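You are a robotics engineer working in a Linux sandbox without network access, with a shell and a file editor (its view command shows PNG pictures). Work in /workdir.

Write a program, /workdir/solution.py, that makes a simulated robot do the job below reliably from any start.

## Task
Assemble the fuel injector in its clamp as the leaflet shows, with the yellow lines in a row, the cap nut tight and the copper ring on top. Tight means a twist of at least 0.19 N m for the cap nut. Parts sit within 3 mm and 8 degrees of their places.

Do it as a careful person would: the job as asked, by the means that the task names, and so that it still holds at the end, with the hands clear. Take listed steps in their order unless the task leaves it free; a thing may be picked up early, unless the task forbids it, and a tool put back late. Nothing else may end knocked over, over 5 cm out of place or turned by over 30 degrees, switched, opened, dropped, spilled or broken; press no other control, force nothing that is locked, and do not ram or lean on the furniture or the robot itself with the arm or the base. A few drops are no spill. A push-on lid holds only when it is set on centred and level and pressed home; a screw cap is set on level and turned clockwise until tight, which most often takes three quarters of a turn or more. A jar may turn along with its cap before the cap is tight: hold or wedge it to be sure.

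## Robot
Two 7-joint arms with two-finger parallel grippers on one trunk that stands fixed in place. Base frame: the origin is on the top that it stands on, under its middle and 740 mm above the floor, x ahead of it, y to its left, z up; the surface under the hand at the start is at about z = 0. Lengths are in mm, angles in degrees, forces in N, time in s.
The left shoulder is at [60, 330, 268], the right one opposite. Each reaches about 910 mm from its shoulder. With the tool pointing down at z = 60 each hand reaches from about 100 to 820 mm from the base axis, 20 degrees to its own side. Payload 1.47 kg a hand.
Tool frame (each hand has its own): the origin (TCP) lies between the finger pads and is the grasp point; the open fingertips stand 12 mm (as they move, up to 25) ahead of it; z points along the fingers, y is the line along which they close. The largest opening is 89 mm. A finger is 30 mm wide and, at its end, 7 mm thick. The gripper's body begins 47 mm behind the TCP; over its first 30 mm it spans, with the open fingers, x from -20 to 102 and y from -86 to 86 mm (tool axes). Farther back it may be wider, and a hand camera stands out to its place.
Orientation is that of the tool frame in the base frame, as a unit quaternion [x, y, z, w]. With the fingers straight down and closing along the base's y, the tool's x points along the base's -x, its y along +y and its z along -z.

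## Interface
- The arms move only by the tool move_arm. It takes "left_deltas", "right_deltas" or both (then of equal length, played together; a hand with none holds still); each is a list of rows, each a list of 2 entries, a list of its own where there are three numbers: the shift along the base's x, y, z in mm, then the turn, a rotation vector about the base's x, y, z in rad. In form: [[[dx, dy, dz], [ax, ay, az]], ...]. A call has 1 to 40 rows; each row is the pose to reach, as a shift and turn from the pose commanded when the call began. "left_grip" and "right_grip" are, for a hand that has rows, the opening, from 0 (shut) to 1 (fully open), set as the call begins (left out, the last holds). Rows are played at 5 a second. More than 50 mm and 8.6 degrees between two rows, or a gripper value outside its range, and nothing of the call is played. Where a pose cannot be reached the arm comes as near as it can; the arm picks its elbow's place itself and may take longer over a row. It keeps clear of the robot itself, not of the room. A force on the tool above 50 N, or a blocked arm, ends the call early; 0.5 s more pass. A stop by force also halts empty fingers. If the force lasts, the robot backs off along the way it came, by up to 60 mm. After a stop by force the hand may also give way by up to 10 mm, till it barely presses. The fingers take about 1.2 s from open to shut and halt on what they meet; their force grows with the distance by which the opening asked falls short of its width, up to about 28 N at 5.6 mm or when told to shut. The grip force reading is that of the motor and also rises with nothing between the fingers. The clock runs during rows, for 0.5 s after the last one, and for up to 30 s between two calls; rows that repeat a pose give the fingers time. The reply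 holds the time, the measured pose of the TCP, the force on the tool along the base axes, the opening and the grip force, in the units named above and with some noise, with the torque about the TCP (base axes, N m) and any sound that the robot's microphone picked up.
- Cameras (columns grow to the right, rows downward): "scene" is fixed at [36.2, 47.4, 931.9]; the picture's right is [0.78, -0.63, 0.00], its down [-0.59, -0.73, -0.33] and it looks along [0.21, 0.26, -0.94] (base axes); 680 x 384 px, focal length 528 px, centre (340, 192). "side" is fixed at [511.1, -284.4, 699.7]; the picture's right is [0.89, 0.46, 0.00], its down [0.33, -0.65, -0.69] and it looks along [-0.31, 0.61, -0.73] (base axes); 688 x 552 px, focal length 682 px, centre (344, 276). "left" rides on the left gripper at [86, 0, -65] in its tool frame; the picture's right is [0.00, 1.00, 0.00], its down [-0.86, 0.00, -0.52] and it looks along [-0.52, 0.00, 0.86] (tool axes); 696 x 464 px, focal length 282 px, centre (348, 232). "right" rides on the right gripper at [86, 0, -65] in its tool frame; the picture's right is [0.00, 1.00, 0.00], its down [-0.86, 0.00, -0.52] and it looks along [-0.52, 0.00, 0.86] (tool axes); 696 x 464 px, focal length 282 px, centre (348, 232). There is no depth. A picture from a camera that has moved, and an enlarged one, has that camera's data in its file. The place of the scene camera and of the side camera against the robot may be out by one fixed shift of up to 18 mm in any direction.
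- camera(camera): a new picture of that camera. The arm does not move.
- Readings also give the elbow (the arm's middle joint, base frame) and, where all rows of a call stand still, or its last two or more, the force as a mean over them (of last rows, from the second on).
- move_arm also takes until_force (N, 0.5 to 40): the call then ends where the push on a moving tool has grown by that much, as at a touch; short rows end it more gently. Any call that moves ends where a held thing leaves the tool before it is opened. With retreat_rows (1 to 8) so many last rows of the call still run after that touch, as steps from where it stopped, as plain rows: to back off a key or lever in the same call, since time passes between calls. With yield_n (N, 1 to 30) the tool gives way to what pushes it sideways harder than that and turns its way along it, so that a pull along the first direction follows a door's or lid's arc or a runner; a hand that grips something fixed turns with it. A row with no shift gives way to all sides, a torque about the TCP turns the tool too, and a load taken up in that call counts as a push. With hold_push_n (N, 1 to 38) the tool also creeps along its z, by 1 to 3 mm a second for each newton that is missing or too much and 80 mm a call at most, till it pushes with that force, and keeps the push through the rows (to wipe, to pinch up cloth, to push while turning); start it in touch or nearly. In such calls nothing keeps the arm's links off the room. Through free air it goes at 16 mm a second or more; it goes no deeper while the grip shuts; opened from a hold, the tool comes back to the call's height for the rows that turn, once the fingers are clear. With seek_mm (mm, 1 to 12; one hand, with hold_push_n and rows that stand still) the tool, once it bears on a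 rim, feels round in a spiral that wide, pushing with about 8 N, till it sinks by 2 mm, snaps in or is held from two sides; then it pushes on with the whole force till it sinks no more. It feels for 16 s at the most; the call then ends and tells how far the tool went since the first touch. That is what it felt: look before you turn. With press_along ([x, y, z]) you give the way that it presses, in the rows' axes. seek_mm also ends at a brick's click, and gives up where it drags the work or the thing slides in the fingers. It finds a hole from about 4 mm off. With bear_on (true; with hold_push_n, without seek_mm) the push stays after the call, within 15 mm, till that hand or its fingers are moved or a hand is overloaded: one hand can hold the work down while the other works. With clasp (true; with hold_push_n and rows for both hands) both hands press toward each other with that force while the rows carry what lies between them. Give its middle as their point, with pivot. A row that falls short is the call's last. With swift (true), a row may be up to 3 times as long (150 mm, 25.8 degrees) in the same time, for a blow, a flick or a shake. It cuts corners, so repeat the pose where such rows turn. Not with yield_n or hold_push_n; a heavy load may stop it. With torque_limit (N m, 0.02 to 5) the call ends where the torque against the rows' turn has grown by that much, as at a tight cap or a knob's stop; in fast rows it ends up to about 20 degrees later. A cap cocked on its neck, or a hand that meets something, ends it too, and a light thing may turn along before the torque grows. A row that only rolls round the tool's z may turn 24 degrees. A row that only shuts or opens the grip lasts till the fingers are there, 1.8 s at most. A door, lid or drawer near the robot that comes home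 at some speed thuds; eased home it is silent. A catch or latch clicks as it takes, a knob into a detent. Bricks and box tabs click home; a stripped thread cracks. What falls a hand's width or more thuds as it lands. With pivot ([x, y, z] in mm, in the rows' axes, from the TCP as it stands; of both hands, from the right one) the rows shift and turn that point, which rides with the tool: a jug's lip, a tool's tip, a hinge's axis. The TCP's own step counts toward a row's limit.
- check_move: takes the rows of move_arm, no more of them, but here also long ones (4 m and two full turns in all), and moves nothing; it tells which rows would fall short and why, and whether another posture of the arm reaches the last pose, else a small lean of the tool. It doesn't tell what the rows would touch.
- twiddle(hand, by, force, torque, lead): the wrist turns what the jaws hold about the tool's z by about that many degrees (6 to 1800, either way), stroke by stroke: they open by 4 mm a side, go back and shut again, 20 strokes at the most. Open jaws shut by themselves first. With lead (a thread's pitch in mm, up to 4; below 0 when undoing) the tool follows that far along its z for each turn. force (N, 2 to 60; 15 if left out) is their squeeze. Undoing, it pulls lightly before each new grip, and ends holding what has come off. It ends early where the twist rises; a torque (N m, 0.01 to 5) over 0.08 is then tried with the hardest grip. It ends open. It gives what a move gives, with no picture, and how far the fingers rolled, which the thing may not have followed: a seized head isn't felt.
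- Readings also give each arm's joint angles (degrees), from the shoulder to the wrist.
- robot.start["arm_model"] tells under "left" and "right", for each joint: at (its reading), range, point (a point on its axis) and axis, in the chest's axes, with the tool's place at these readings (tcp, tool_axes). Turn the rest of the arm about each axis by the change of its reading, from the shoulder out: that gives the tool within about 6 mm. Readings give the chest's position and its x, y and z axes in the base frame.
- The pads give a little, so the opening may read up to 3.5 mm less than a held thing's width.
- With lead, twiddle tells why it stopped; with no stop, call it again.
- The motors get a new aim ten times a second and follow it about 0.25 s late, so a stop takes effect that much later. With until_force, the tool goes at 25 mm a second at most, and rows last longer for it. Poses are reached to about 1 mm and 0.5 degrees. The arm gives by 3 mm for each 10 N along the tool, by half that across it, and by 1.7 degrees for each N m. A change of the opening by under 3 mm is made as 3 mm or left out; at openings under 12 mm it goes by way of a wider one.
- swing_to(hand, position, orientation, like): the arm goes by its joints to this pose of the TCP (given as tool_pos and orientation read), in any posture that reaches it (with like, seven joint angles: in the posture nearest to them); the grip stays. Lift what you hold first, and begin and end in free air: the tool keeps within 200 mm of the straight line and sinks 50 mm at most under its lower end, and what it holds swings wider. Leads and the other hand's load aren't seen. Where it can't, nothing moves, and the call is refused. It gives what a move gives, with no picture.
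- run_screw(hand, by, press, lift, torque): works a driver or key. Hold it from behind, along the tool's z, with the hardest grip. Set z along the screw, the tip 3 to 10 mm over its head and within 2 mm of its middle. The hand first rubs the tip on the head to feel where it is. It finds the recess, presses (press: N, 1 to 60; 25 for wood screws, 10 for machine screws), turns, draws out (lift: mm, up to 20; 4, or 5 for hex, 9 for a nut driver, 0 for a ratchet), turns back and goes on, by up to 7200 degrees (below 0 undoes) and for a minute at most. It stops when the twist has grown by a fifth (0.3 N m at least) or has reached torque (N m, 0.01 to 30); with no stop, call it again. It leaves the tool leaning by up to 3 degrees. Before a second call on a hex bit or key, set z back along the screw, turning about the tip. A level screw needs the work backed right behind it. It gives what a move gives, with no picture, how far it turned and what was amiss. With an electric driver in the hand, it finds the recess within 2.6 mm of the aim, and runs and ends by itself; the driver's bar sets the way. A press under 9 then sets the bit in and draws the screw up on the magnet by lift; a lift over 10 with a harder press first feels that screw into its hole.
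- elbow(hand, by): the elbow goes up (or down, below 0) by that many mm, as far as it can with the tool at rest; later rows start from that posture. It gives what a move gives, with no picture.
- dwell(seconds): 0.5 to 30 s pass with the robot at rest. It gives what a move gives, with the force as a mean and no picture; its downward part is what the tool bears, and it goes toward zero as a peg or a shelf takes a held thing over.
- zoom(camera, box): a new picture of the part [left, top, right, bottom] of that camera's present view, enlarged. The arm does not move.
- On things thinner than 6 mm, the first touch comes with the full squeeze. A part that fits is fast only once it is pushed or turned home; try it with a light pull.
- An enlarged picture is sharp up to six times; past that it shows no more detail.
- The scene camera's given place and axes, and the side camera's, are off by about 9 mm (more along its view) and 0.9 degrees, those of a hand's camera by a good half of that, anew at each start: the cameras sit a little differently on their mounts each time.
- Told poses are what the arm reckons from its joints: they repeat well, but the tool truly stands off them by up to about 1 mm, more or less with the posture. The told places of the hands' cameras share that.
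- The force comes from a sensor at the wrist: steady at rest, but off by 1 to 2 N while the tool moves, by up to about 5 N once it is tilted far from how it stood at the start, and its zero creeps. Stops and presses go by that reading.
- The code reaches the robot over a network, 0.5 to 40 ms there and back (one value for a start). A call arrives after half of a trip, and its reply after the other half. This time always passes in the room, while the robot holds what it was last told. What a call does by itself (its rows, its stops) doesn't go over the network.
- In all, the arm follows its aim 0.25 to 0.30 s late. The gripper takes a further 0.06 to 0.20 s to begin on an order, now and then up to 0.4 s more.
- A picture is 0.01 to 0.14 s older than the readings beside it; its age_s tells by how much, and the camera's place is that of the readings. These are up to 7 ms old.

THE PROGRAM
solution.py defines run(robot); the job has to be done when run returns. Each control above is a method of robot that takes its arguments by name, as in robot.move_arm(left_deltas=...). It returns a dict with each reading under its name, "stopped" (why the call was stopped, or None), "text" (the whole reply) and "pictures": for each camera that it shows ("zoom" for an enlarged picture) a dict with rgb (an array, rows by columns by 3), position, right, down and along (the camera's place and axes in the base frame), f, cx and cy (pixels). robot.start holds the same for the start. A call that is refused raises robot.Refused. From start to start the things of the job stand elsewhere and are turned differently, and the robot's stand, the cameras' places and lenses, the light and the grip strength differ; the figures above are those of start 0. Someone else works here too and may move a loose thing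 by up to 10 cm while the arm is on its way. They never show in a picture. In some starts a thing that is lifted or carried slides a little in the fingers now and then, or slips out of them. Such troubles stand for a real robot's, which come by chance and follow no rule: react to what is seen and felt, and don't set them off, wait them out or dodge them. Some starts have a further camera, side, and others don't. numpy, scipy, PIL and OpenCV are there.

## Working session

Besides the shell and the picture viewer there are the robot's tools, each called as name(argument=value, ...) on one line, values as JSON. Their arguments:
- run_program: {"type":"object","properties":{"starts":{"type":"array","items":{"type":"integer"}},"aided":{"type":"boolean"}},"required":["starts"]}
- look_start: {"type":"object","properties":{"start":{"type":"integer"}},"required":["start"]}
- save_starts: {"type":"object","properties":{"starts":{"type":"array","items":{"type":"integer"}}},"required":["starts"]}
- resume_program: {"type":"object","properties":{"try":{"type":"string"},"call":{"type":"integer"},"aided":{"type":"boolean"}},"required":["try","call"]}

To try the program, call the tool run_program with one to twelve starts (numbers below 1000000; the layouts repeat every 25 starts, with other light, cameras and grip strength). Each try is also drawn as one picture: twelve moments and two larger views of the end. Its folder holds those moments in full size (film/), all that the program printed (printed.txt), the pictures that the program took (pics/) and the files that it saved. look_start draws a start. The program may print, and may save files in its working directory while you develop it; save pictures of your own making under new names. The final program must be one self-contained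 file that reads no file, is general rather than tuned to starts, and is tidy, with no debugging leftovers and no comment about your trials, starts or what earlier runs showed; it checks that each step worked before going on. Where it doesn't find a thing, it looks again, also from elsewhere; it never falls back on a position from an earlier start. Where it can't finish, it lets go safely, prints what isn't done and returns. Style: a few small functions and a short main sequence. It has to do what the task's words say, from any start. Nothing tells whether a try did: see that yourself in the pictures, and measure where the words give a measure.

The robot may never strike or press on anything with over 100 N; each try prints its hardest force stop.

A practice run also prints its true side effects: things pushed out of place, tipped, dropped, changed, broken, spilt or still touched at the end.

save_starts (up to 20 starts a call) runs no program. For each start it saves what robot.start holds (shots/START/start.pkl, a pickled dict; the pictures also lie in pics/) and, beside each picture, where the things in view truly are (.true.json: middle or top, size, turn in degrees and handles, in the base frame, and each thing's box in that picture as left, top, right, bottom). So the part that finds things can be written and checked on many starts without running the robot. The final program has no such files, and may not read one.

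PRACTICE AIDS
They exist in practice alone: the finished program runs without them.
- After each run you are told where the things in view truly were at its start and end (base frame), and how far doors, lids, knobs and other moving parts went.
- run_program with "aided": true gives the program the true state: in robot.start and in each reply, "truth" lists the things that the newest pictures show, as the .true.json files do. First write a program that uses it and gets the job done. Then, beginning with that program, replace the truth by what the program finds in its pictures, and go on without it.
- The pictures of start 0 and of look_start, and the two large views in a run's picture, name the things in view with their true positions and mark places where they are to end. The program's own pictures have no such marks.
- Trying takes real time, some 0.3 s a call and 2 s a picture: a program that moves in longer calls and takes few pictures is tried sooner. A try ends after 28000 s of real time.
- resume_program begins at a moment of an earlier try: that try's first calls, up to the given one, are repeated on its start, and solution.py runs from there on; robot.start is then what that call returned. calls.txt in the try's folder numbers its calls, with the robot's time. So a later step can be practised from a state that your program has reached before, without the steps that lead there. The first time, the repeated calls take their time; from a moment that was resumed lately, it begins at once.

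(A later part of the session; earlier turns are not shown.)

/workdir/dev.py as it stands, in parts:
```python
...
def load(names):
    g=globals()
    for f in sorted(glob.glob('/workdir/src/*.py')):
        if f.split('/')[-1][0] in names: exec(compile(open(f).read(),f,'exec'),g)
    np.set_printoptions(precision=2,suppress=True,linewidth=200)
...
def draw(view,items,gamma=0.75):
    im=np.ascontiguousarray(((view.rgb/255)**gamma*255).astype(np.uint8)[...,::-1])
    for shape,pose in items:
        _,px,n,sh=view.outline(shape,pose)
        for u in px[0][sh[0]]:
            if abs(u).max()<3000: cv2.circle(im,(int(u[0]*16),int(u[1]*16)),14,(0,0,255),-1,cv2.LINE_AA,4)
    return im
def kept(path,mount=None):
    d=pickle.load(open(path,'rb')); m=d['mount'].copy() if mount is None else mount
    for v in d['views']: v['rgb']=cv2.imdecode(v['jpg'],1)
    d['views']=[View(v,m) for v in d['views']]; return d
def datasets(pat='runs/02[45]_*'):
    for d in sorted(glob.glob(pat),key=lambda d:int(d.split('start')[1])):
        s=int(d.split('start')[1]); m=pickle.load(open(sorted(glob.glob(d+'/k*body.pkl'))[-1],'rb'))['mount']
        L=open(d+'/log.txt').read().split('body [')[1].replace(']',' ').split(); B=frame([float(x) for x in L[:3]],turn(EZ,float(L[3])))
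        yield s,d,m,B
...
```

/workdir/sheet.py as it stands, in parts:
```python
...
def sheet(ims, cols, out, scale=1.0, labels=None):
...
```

```bash
cd /workdir && cat src/e_map.py src/f_parts.py src/g_site.py devhook.py t.py dev.py; cat lg
```

```text
def lattice(*spans):
    """All points of a grid with the given (from, to, step) along each axis."""
    axes = [np.linspace(a, b, int(np.ceil(abs(b - a) / step)) + 1) for a, b, step in spans]
    return np.stack(np.meshgrid(*axes, indexing="ij"), -1).reshape(-1, len(spans))


def hand_points(width):
    """Points that fill the gripper, its camera and the wrist (tool axes), at that opening."""
    half = width / 2
    blocks = [(-15, 15, half, half + 7, -14, 24, 6), (-9, 9, half + 7, half + 15, -35, 17, 8),
              (-15, 15, half + 7, half + 52, -70, -35, 12), (-22, 30, 0, 52, -100, -47, 14),
              (-57, -35, 0, 25, -120, -78, 14), (30, 108, 0, 14, -100, -55, 14), (-40, 40, 0, 45, -290, -100, 40)]
    points = np.concatenate([lattice((x0, x1, step), (y0, y1, step), (z0, z1, step))
                             for x0, x1, y0, y1, z0, z1, step in blocks])
    return np.concatenate([points, points * [1, -1, 1]])


class Relief:
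    """The heights of what stands on the table."""
    CELL, CORNER, CELLS = 2.0, np.array([-300.0, -450.0]), (600, 720)
    PLACES = np.moveaxis(np.indices(CELLS), 0, -1) * CELL + CORNER

    def __init__(self, heights):
        self.heights, self.grown = heights.copy(), {}

    @classmethod
    def laid_flat(cls, view, image, z):
        """The view's image as it falls on the cells at height z."""
        cell = np.array([[0, cls.CELL, cls.CORNER[0]], [cls.CELL, 0, cls.CORNER[1]], [0, 0, z], [0, 0, 1]])
        ahead = (np.dstack([cls.PLACES, np.full(cls.CELLS, z)]) - view.pose[:3, 3]) @ view.pose[:3, 2] > 0
        return ahead * cv2.warpPerspective(image, view.matrix() @ cell, cls.CELLS[::-1],
                                           flags=cv2.INTER_NEAREST | cv2.WARP_INVERSE_MAP)

    @classmethod
    def carved(cls, views, table):
        """Free space is wherever some view sees the bare table through it."""
        masks = []
        for view in views:
            tint = cv2.GaussianBlur(view.colour, (0, 0), 1) - table
            bare = (np.linalg.norm(tint[..., :2], axis=-1) < 0.14) & (tint[..., 2] > -0.8)
            masks.append(cv2.morphologyEx(bare.astype(np.uint8), cv2.MORPH_OPEN, np.ones((5, 5))))
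        solid, heights = np.ones(cls.CELLS, bool), np.zeros(cls.CELLS, np.float32)
        for z in range(4, 100, 8):
            for view, mask in zip(views, masks):
                solid &= cls.laid_flat(view, mask, z) == 0
            heights[solid] = z + 4
        heights += solid * np.minimum(1.4 * cls.CELL * ndimage.distance_transform_edt(solid), 170)
        bare = ndimage.minimum_filter(heights == 0, 15).astype(np.uint8)
        off_table = ndimage.distance_transform_edt(cv2.fillConvexPoly(bare, cv2.convexHull(cv2.findNonZero(bare)), 1) == 0)
        heights[(off_table * cls.CELL > 50) & (cls.PLACES[..., 1] > 650)] = 1000
        return cls(heights)

    def covers(self, pose, x, y, half_x, half_y, radius):
        """The cells under a block with rounded corners that stands at (x, y) in the pose's axes."""
        offsets = np.abs((self.PLACES - pose[:2, 3]) @ pose[:2, :2] - [x, y]) - [half_x, half_y]
        return (np.maximum(offsets, 0) ** 2).sum(-1) <= radius ** 2

    def stand(self, pose, blocks):
        for *block, top in blocks:
            np.maximum(self.heights, top * self.covers(pose, *block), out=self.heights)
        self.grown.clear()

    def rise(self, pose, points, margin):
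        """How far the points, carried by the pose, must go up to clear all that is within the margin."""
        if margin not in self.grown:
            size = 2 * round(margin / self.CELL) + 1
            self.grown[margin] = cv2.dilate(self.heights, cv2.getStructuringElement(cv2.MORPH_ELLIPSE, (size, size)))
        points = carry(pose, points)
        i, j = np.clip(np.rint((points[:, :2] - self.CORNER) / self.CELL).astype(int), 0, np.subtract(self.CELLS, 1)).T
        return float((self.grown[margin][i, j] - points[:, 2]).max())


def table_colour(views):
    """The colour that most of the views' greener pixels have."""
    colours = np.concatenate([view.colour[:300:4, ::4].reshape(-1, 3) for view in views])
    colours = colours[colours[:, 2] > np.log(44)]
    greenness = -colours[:, :2].sum(1)
    return np.median(colours[greenness > np.percentile(greenness, 60)], 0)
def rectangle(half_x, half_y, near_z, far_z):
    return np.array([(-half_x, -half_y, near_z), (-half_x, half_y, near_z), (half_x, half_y, far_z),
                     (half_x, -half_y, far_z)], float)


def tube(outer, inner, height):
    return Shape([(0, 0), (outer, 0), (outer, height), (0, height)], [(0, 0, 0, inner, DOWN), (0, 0, height, inner, UP)])


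def drilled(z, bore):
    return [(0, 0, z, bore, UP), (-12.7, 0, z, 1.05, UP), *((x, y, z, 2.75, UP) for x, y in DOWELS)]


BODY = Shape([(0, -8), (17.4, -8), (17.4, 0), (0, 0)], drilled(0, 8.45))
HOLDER = Shape([(0, 0)], [(0, 28, 28, 4, UP), (-50, 28, 23, 4, UP), (50, 28, 16, 4.5, UP)], rectangle(78, 52, 16, 16))
LEAFLET = Shape([(0, 0)], corners=rectangle(96, 210, 0, 265) + 96 * EX)

# Blocks that stand on the table: x, y, half length, half width, corner radius, top.
CLAMP_BLOCKS = [(0, 0, 49, 58, 0, 10), (1, 0, 25, 36, 0, 37), (-28, 0, 28, 13, 0, 73),
                *((x, 0, 8, 43, 0, 32) for x in (-20, 20)), *((x, y, 0, 0, 7, 18) for x in (-39, 39) for y in (-48, 48))]
HOLDER_BLOCKS = [(0, 0, 78, 52, 0, 16), (0, 28, 0, 0, 4, 28), (-50, 28, 0, 0, 4, 23)]
LEAFLET_BLOCKS = [(x + 6, 0, 6, 210, 2, 1.37 * (x + 12)) for x in range(0, 192, 12)]

# Colours, as logarithms of red and of blue over green, less those of the table.
STEEL, BRASS, BLUE, COPPER = (0.2, 0.16), (0.33, -0.38), (-0.13, 0.48), (0.62, -0.24)


@dataclass(eq=False)
class Part:
    name: str
    shape: Shape
    colour: tuple
    seat: tuple  # where its foot belongs, from the middle of the body's top
    width: float  # where it is gripped
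    free: float  # length above its foot that the fingers leave free
    keyed: bool = False  # its yellow line has to meet the body's
    slots: tuple = ()  # where it may stand in the parts holder
    perch: float = 0.0  # height of the peg that it may sit on


SLEEVE = Part("spacer sleeve", tube(7.8, 5, 13), BRASS, (0, 0, -56.4), 15.3, 4.5)
SPRING = Part("spring", tube(7.8, 4.9, 31), BLUE, (0, 0, -43.4), 15.8, 16)
THRUST = Part("thrust piece", Shape([(0, 0), (4.2, 0), (4.2, 8), (7.8, 8), (7.6, 19), (0, 19)]),
              STEEL, (0, 0, -20.4), 15.8, 11.5)
PINS = [Part("dowel pin", Shape([(0, 0), (1.6, 0), (2.4, 2.5), (2.4, 27.5), (1.6, 30), (0, 30)]),
             STEEL, (x, y, -10), 4.8, 14.5, slots=((0, -28, 4), (50, -28, 4))) for x, y in DOWELS]
DISC = Part("stop disc", Shape([(0, 0), (17.4, 0), (17.4, 12), (0, 12)], drilled(12, 2.55)),
            STEEL, (0, 0, 0), 34.9, 2.5, keyed=True)
NEEDLE = Part("nozzle needle", Shape([(0, 0), (1.4, 0), (2.25, 3), (2.25, 11.6), (4, 11.6), (4, 33), (3.2, 36),
                                      (3.2, 47), (0.4, 52.6), (0, 52.6)]),
              STEEL, (0, 0, 0.4), 8, 23, slots=((-50, -28, 4.4),))
NOZZLE = Part("nozzle", Shape([(0, 0), (17.35, 0), (17.35, 18.4), (8.9, 18.4), (8.9, 49), (3.3, 56), (1.2, 60), (0, 60)]),
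              STEEL, (0, 0, 12), 17.7, 22, keyed=True)
NUT = Part("cap nut", Shape([(0, 0), (21.9, 0), (21.9, 48), (20.7, 60), (0, 60)],
                            [(0, 0, 0, 18.6, DOWN), (0, 0, 60, 9.8, UP), *((0, 0, z, 21.8, OUT) for z in (33, 37, 41))]),
           STEEL, (0, 0, -12), 43.4, 10)
RING = Part("copper ring", tube(16.4, 9.65, 4), COPPER, (0, 0, 41.6), 32.8, -2, perch=16)
PARTS = [SLEEVE, SPRING, THRUST, *PINS, DISC, NEEDLE, NOZZLE, NUT, RING]
SURVEY = (65, 260), (30, 300), (-5, 300), (-40, 300), (-75, 280), (-45, 450)


class Bench:
    """The working hand and what it has seen of the table."""

    def __init__(self, hand):
        self.hand, self.body = hand, None

    def survey(self):
        self.views = []
        for bearing, radius in SURVEY:
            self.hand.swing(self.hand.around(bearing, radius, 330, 0, 20))
            self.views.append(self.hand.look())
        self.table = table_colour(self.views)
        self.relief = self.hull = Relief.carved(self.views, self.table)

    def cells(self, least, most, z, stride=1):
        """Places at height z in the work area that lie between least and most mm inside something."""
        depth = ndimage.distance_transform_edt(self.hull.heights > 0) * Relief.CELL
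        x, y = np.moveaxis(Relief.PLACES, -1, 0)
        chosen = (depth >= least) & (depth <= most) & (x > -50) & (x < 680) & (y > -280) & (y < 820)
        places = Relief.PLACES[::stride, ::stride][chosen[::stride, ::stride]]
        return np.c_[places, np.full(len(places), z)]

    def route(self, start, goal, points):
        """Poses that lead round the arm's base from above the start to above the goal, clear of everything."""
        a, b = self.hand.polar(start), self.hand.polar(goal)
        count = int(np.abs((b - a) / [3, 20, 40, 10, 10]).max()) + 2
        poses = [self.hand.around(*p) for p in np.linspace(a, b, count)]
        heights = np.array([p[2, 3] + max(0, self.relief.rise(p, points, 14) + 15) for p in poses])
        heights = ndimage.maximum_filter1d(np.minimum(heights, 400), 3)
        heights = np.minimum(np.maximum.accumulate(heights), np.maximum.accumulate(heights[::-1])[::-1])
        return [raised(p, z - p[2, 3]) for p, z in zip(poses, heights)]

    def travel(self, goal, points=None):
        points = hand_points(self.hand.read("gripper_width")) if points is None else points
        if not self.hand.move(*self.route(self.hand.aim, goal, points), goal):
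            raise Trouble("the arm did not get there")

    def lookouts(self, point, height, count=2):
        """Tool poses, well apart in spin, from which the camera has a clear view of the point."""
        bearing, radius = self.hand.polar(frame(point))[:2]
        points, costs = hand_points(self.hand.read("gripper_width")), {}
        for spin in range(-135, 136, 15):
            pose = self.hand.around(bearing, max(radius, 175), point[2] + height, spin)
            rise = max(0, self.relief.rise(pose, points, 14) + 15)
            pose = raised(pose, rise)
            sight = point + np.outer(np.arange(25, 150, 4), unit(carry(pose, CAMERA[:3, 3]) - point))
            x, y, z = carry(np.linalg.inv(pose @ CAMERA), point)
            hidden = self.relief.rise(np.eye(4), sight, 8) > 0 or y / z > 0.02
            costs[spin] = (rise + 300 * hidden + 50 * self.hand.cramped(pose, points) + abs(abs(spin) - 45) / 3, pose)
        chosen = []
        for spin in sorted(costs, key=lambda spin: costs[spin][0]):
            if len(chosen) < count and all(abs(spin - other) > 150 / count for other in chosen):
                chosen.append(spin)
        return [costs[spin][1] for spin in sorted(chosen)]

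    def inspect(self, point, width, height=115, count=2):
        views = []
        for pose in self.lookouts(point, height, count):
            self.travel(pose)
            views.append(self.hand.look(point, width))
        return views

    def find_body(self):
        """Finds the injector body and, on its top face, the error of the camera's mount."""
        for _, pose in search(BODY, [np.eye(4)], self.cells(25, 70, BODY_TOP, 2), self.views, 2, 3):
            top = pose[:3, 3]
            views = self.inspect(top, 90, 90, 3)
            bearing, radius = self.hand.polar(pose)[:2]
            for aside in (1, -1):
                self.travel(self.hand.around(bearing + aside * 4000 / radius, max(radius, 190), 250, 40 * aside))
                views.append(self.hand.look(top, 90))
            self.body, share = calibrate(BODY, pose, views)
            keep("body", views); say("body", self.body[:3, 3], heading(self.body[:3, 0]), share, self.hand.mount)  #DEV
            if share > 0.6:
                return
        raise Trouble("the injector body was not found")
import pickle, time
np.set_printoptions(precision=2,suppress=True,linewidth=200)
LOG=open('log.txt','w'); TRUTH={}; NKEEP=[0]; T0=time.time()
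def say(*a): print(*[round(float(x),2) if isinstance(x,(float,np.floating)) else x for x in a],file=LOG,flush=True)
def keep(tag,views,**more):
    NKEEP[0]+=1
    pickle.dump(dict(views=[dict(jpg=cv2.imencode('.jpg',v.rgb.astype(np.uint8),[cv2.IMWRITE_JPEG_QUALITY,98,cv2.IMWRITE_JPEG_SAMPLING_FACTOR,cv2.IMWRITE_JPEG_SAMPLING_FACTOR_444])[1],position=v.told[:3,3],right=v.told[:3,0],down=v.told[:3,1],along=v.told[:3,2],f=v.lens[0,0],cx=v.lens[0,2],cy=v.lens[1,2]) for v in views],mount=views[0].mount.copy(),truth=dict(TRUTH),**more),open(f'k{NKEEP[0]:03d}_{tag.replace(" ","-")}.pkl','wb'))
def note_truth(reply):
    L=reply.get('truth') or []
    for n in {t['name'] for t in L}: TRUTH[n]=[t for t in L if t['name']==n]
def true(n): return [(t['centre'],t['tilt'],t['yaw']) for t in TRUTH.get(n,[])]
class Spy:
    def __init__(s,r): s.r=r; s.n=0; note_truth(r.start)
    def __getattr__(s,k):
        a=getattr(s.r,k)
        if k in('start','Refused'): return a
        def call(**kw):
            r=a(**kw); s.n+=1; note_truth(r)
            for key in r:
                if 'sound' in key or 'heard' in key: say('   SOUND',s.n,r[key])
            if r.get('stopped') and 'as much as was asked' not in r['stopped']: say('   STOP',s.n,k,r['stopped'][:130])
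            return r
        return call
def run(robot):
    robot=Spy(robot); R=Hand(robot,'right'); R.swing(frame([300,-400,330],tool_axes(0)))
    b=Bench(Hand(robot,'left')); b.hand.grip(0); b.survey(); keep('survey',b.views); T=dict(TRUTH)
    b.find_body()
    for n in sorted(('spacer sleeve','spring','thrust piece','dowel pin','stop disc','nozzle needle','nozzle','cap nut','copper ring'),key=lambda n:heading(np.subtract(T[n][0]['centre'],b.hand.shoulder))):
        try: keep(n,b.inspect(np.array(T[n][0]['centre']),85 if n in('nozzle','cap nut') else 65))
        except Trouble as e: say(n,e,b.hand.polar(b.hand.pose)); b.hand.swing(b.hand.around(0,280,330))
    say('real',time.time()-T0,robot.n)
import glob, pickle, json, sys, time
def load(names):
    g=globals()
    for f in sorted(glob.glob('/workdir/src/*.py')):
        if f.split('/')[-1][0] in names: exec(compile(open(f).read(),f,'exec'),g)
    np.set_printoptions(precision=2,suppress=True,linewidth=200)
from sheet import sheet
def truth(s):
    T={}
    for c in ('scene','left','right','side'):
        try: L=json.load(open(f'/workdir/shots/{s%25}/pics/000_{c}.true.json'))['things']
        except FileNotFoundError: continue
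        for t in L: T[(t['name'],tuple(t['centre']))]=t
    return list(T.values())
def draw(view,items,gamma=0.75):
    im=np.ascontiguousarray(((view.rgb/255)**gamma*255).astype(np.uint8)[...,::-1])
    for shape,pose in items:
        _,px,n,sh=view.outline(shape,pose)
        for u in px[0][sh[0]]:
            if abs(u).max()<3000: cv2.circle(im,(int(u[0]*16),int(u[1]*16)),14,(0,0,255),-1,cv2.LINE_AA,4)
    return im
def kept(path,mount=None):
    d=pickle.load(open(path,'rb')); m=d['mount'].copy() if mount is None else mount
    for v in d['views']: v['rgb']=cv2.imdecode(v['jpg'],1)
    d['views']=[View(v,m) for v in d['views']]; return d
def datasets(pat='runs/02[45]_*'):
    for d in sorted(glob.glob(pat),key=lambda d:int(d.split('start')[1])):
        s=int(d.split('start')[1]); m=pickle.load(open(sorted(glob.glob(d+'/k*body.pkl'))[-1],'rb'))['mount']
        L=open(d+'/log.txt').read().split('body [')[1].replace(']',' ').split(); B=frame([float(x) for x in L[:3]],turn(EZ,float(L[3])))
        yield s,d,m,B
def true_pose(t):
    h={'spacer sleeve':13,'spring':31,'cap nut':60}.get(t['name'],t['size'][2])
    A=turn(EZ,t['yaw']-90)@(turn(EY,90) if t['tilt']>45 else np.eye(3))
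    return frame(np.array(t['centre'])-A[:,2]*h/2,A)
cat $(ls -d /workdir/runs/* | tail -1)/log.txt | cut -c1-${1:-200} | tr -s " "
```

View /workdir/start0/pics/000_left.png

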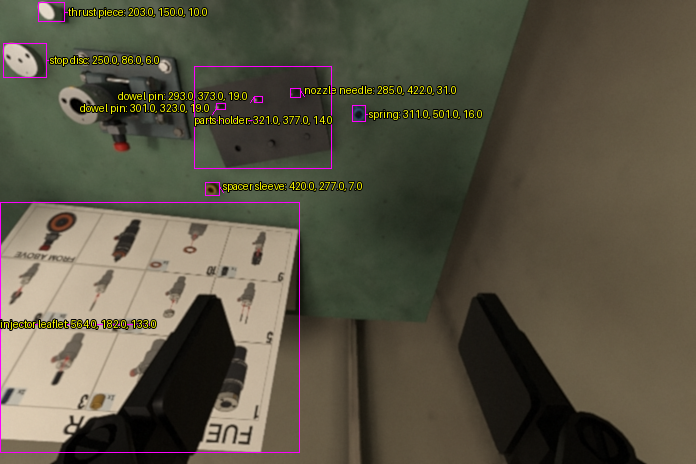

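```bash
cd /workdir && cat sheet.py; cat e8.py; cat e7.py; ls runs; ls runs/025_start25; cat kin.py | head -60
```

```text
import sys, cv2, numpy as np
def sheet(ims, cols, out, scale=1.0, labels=None):
    ims=[cv2.imread(i) if isinstance(i,str) else i for i in ims]
    if scale!=1: ims=[cv2.resize(i,None,fx=scale,fy=scale,interpolation=cv2.INTER_AREA if scale<1 else cv2.INTER_CUBIC) for i in ims]
    h=max(i.shape[0] for i in ims); w=max(i.shape[1] for i in ims)
    rows=(len(ims)+cols-1)//cols
    S=np.zeros((rows*h,cols*w,3),np.uint8)
    for k,i in enumerate(ims):
        r,c=divmod(k,cols); S[r*h:r*h+i.shape[0],c*w:c*w+i.shape[1]]=i
        if labels: cv2.putText(S,str(labels[k]),(c*w+4,r*h+16),0,0.55,(0,255,255),1,cv2.LINE_AA)
    cv2.imwrite(out,S)
if __name__=='__main__':
    sheet(sys.argv[4:],int(sys.argv[2]),sys.argv[1],float(sys.argv[3]),[a.split('/')[-1][:-4] for a in sys.argv[4:]])
import dev; dev.load('abcdefg'); from dev import *
src=open('e4.py').read(); exec(src[src.index('def shapefit'):src.index('F3=')])
for s,d,m,B in list(datasets())[:4]:
    D=kept(glob.glob(d+f'/k*cap-nut.pkl')[0],m)
    x,p,q=shapefit(lambda x:Shape([(0,0),(x[0],0),(x[0],48),(20.7,60),(0,60)],[(0,0,0,x[1],DOWN),(0,0,60,x[2],UP)]+[(0,0,z,21.8,OUT) for z in x[3:]]),[21.9,18.6,9.8,33,37,41],true_pose(D['truth']['cap nut'][0]),D['views'],SHIFTS_AND_YAW); print('nut',x,q,p[:3,3])
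    D=kept(glob.glob(d+f'/k*needle.pkl')[0],m)
    x,p,q=shapefit(lambda x:Shape([(0,11.6),(x[0],11.6),(x[0],34),(x[1],36),(x[1],47),(.45,52.6),(0,52.6)]),[4,3.2],raised(true_pose(D['truth']['nozzle needle'][0]),0),D['views'],SHIFTS); print('needle',x,q,p[:3,3])
    D=kept(glob.glob(d+f'/k*pin.pkl')[0],m)
    x,p,q=shapefit(lambda x:Shape([(x[0],12),(x[0],27.5),(x[1],30),(0,30)],[(0,0,x[3],x[2],UP)]),[2.4,1.4,3,12],true_pose(D['truth']['dowel pin'][0]),D['views'],SHIFTS); print('pin',x,q,p[:3,3])
D=pickle.load(open('runs/011_start0/data.pkl','rb')); mount,pb=pickle.load(open('m1.pkl','rb'))
print(shapefit(lambda x:Shape([(0,0)],[(0,28,x[0],x[1],UP),(-50,28,x[2],x[3],UP),(50,28,16,x[4],UP),(x[7],x[8],34,1.3,UP),(x[7]+50,x[8],34,1.3,UP)],rectangle(x[5],x[6],16,16)),[28,4,23,4,4.5,78,52,0,-28],frame([321,377,0],turn(EZ,-80.5)),[View(d[0],mount) for d in D['pins']],SHIFTS_AND_YAW))
import dev; dev.load('abcdefg'); from dev import *
ims=[]
for s,d,m,B in list(datasets())[:6]:
    for n,part,sc in (('dowel-pin',PINS[0],300),('nozzle-needle',NEEDLE,400),('cap-nut',NUT,464)):
        D=kept(glob.glob(d+f'/k*{n}.pkl')[0],m); 
        for v in D['views'][:1+(n!='cap-nut')]: ims.append(cv2.resize(cv2.getRectSubPix(draw(v,[]),(sc,sc),(348,232)),(230,230),interpolation=cv2.INTER_AREA))
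sheet([ims[j*5+i] for i in range(5) for j in range(6)],6,'v/a.png')
003_start0
004_start0
005_start0
006_start0
007_start0
008_start13
008_start5
009_start13
010_start13
011_start0
012_start0
013_start0
014_start0
015_start0
016_start0
017_start0
018_start0
019_start0
020_start0
021_start0
022_start0
023_start0
024_start30
024_start33
025_start25
025_start26
025_start27
025_start28
025_start29
025_start31
025_start32
025_start34
025_start35
025_start36
025_start37
025_start38
calls.txt
film
film.png
k001_survey.pkl
k002_body.pkl
k003_cap-nut.pkl
k004_copper-ring.pkl
k005_nozzle.pkl
k006_stop-disc.pkl
k007_thrust-piece.pkl
k008_spacer-sleeve.pkl
k009_dowel-pin.pkl
k010_nozzle-needle.pkl
k011_spring.pkl
log.txt
pics
printed.txt
solution.py
class Chain:
    def __init__(s, start, hand):
        m = start['arm_model'][hand]; c = np.array(start['chest position'])
        s.at = np.radians(m['at']); s.lim = np.radians(m['range'])
        s.point = np.array(m['point']) + c; s.axis = np.array(m['axis']); s.axis /= np.linalg.norm(s.axis, axis=1)[:, None]
        s.tcp = np.array(m['tcp']) + c; s.axes = np.array(m['tool_axes']).T
    def fk(s, q):
        R, t = np.eye(3), np.zeros(3); P, A = [], []
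        for p, a, Rj in zip(s.point, s.axis, Rot.from_rotvec(s.axis * (q - s.at)[:, None]).as_matrix()):
            P.append(R @ p + t); A.append(R @ a)
            t = t + R @ (p - Rj @ p); R = R @ Rj
        return R @ s.tcp + t, R @ s.axes, np.array(P), np.array(A)
    def ik(s, p, R, q, rest=None):
        q = q.copy()
        for i in range(100):
            t, Rt, P, A = s.fk(q)
            e = np.r_[(p - t) / 200, Rot.from_matrix(R @ Rt.T).as_rotvec()]
            J = np.vstack([np.cross(A, t - P).T / 200, A.T])
            Ji = J.T @ np.linalg.inv(J @ J.T + 1e-4 * np.eye(6))
            pull = np.zeros(7); pull[2] = -q[2]
            dq = Ji @ e + (np.eye(7) - Ji @ J) @ pull * (0.5 if i < 60 else 0)
            q = np.clip(q + dq * min(1, .3 / (np.abs(dq).max() + 1e-9)), s.lim[:, 0] + .03, s.lim[:, 1] - .03)
            if np.abs(dq).max() < 1e-3: break
        return q, np.linalg.norm(e) < 0.005
```

```bash
cd /workdir && cat > e9.py <<'E'
import dev; dev.load('abcdefg'); from dev import *
s=int(sys.argv[1])
for s_,d,m,B in datasets():
    if s_==s:
        D=kept(d+'/k001_survey.pkl',m)
        sheet([draw(v,[]) for v in D['views']],2,'v/a.png',1.0)
        for k,L in D['truth'].items(): print(k,[(t['centre'],t['tilt'],t['yaw'],t['size']) for t in L])
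E
python e9.py 32
```

```text
cap nut [([430.0, 200.0, 22.0], 90, -20.0, [45.0, 44.0, 60.0])]
thrust piece [([255.0, 651.0, 10.0], 0, -27.0, [16.0, 16.0, 19.0])]
parts holder [([200.0, 539.0, 14.0], 0, -76.0, [156.0, 104.0, 28.0])]
spacer sleeve [([268.0, 526.0, 8.0], 90, -75.0, [16.0, 15.0, 13.0])]
nozzle needle [([161.0, 581.0, 31.0], 0, -76.0, [8.0, 8.0, 53.0])]
copper ring [([94.0, 223.0, 18.0], 0, -42.0, [33.0, 33.0, 4.0])]
valve bonnet [([359.0, -24.0, 23.0], 0, -76.0, [142.0, 72.0, 45.0])]
valve leaflet [([698.0, -260.0, 133.0], 0, -76.0, [420.0, 193.0, 265.0])]
new disc [([381.0, -158.0, 37.0], 0, -76.0, [48.0, 48.0, 74.0])]
nozzle [([321.0, 471.0, 30.0], 0, 84.0, [35.0, 35.0, 60.0])]
stop disc [([164.0, 254.0, 6.0], 0, 133.0, [35.0, 35.0, 12.0])]
dowel pin [([173.0, 533.0, 19.0], 0, -76.0, [5.0, 5.0, 30.0]), ([185.0, 484.0, 19.0], 0, -76.0, [5.0, 5.0, 30.0])]
corroded disc [([475.0, -37.0, 37.0], 0, -76.0, [48.0, 48.0, 74.0])]
spring [([127.0, 520.0, 16.0], 0, -101.0, [16.0, 15.0, 31.0])]
scrap tray [([481.0, -524.0, 15.0], 0, -76.0, [120.0, 150.0, 30.0])]
injector leaflet [([461.0, 537.0, 133.0], 0, -73.0, [420.0, 193.0, 265.0])]
ring peg [([94.0, 223.0, 11.0], 0, -42.0, [44.0, 44.0, 21.0])]
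```

View /workdir/v/a.png

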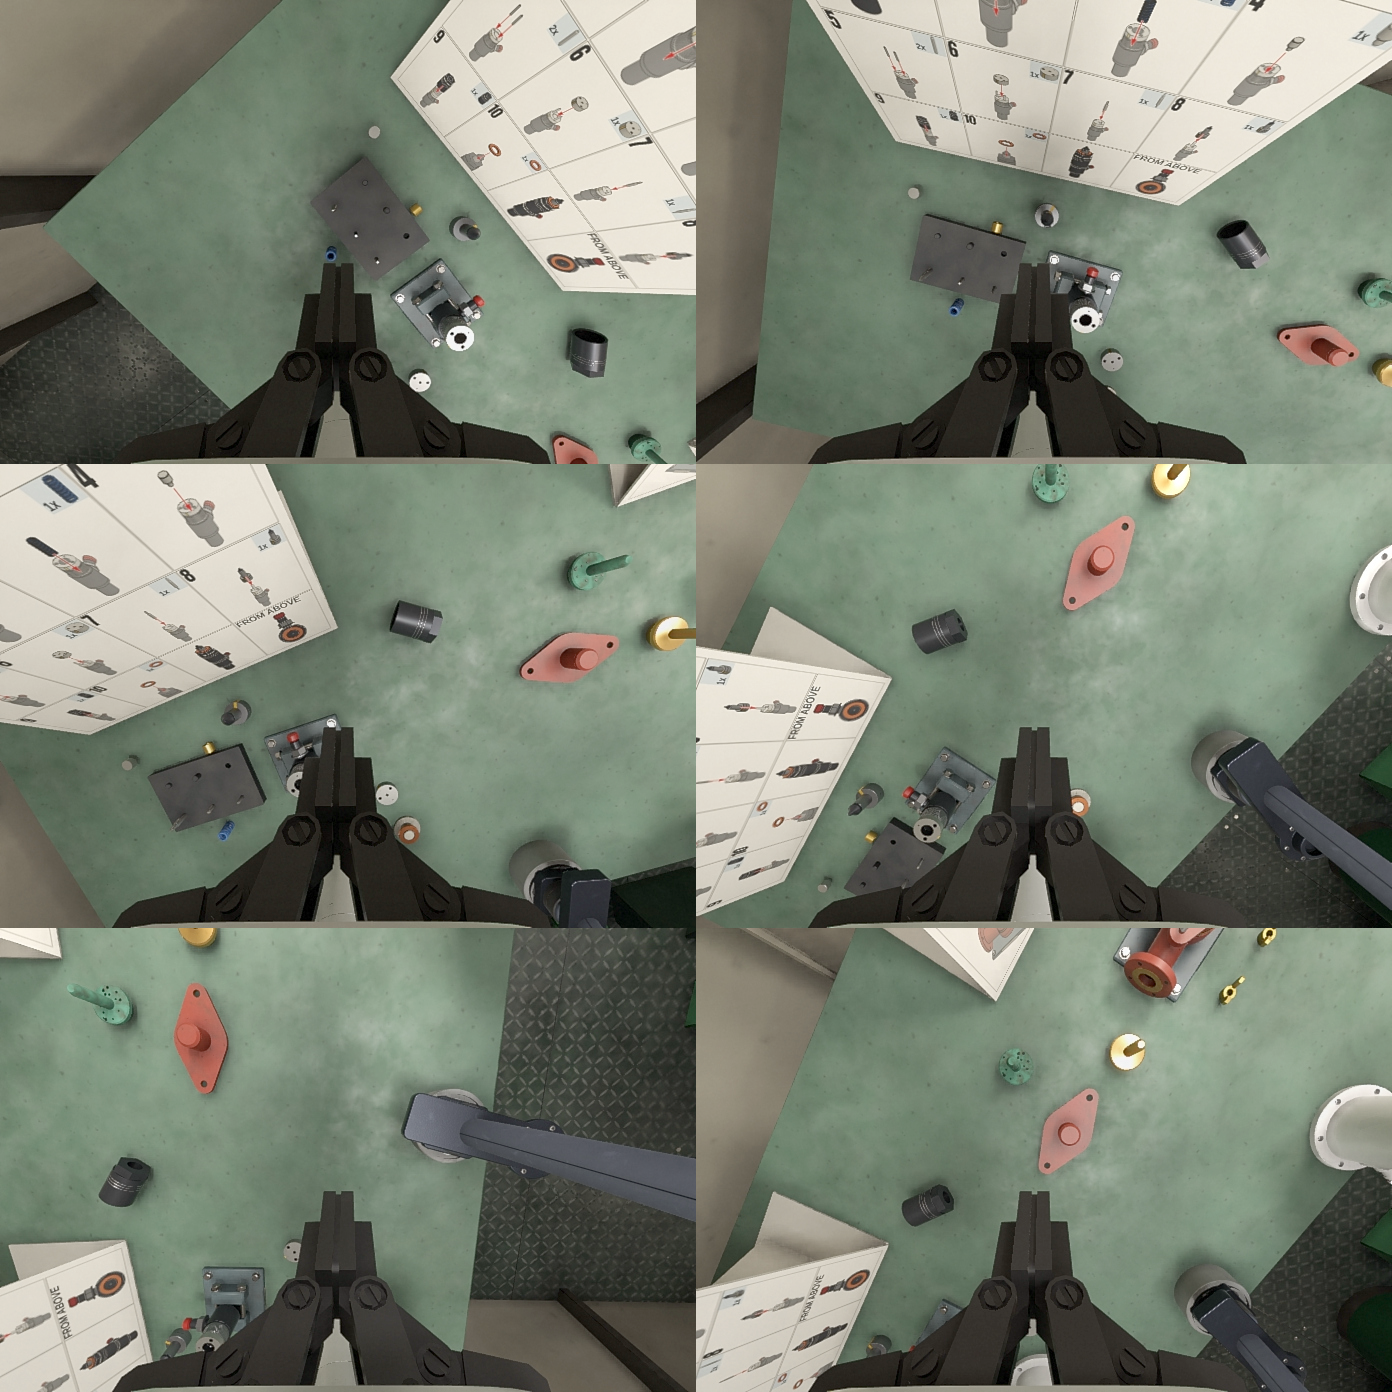

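```bash
cd /workdir && sed -i 's/b.hand.grip(0); //' t.py && cat src/*.py devhook.py t.py > solution.py
```

```text
(no output)
```

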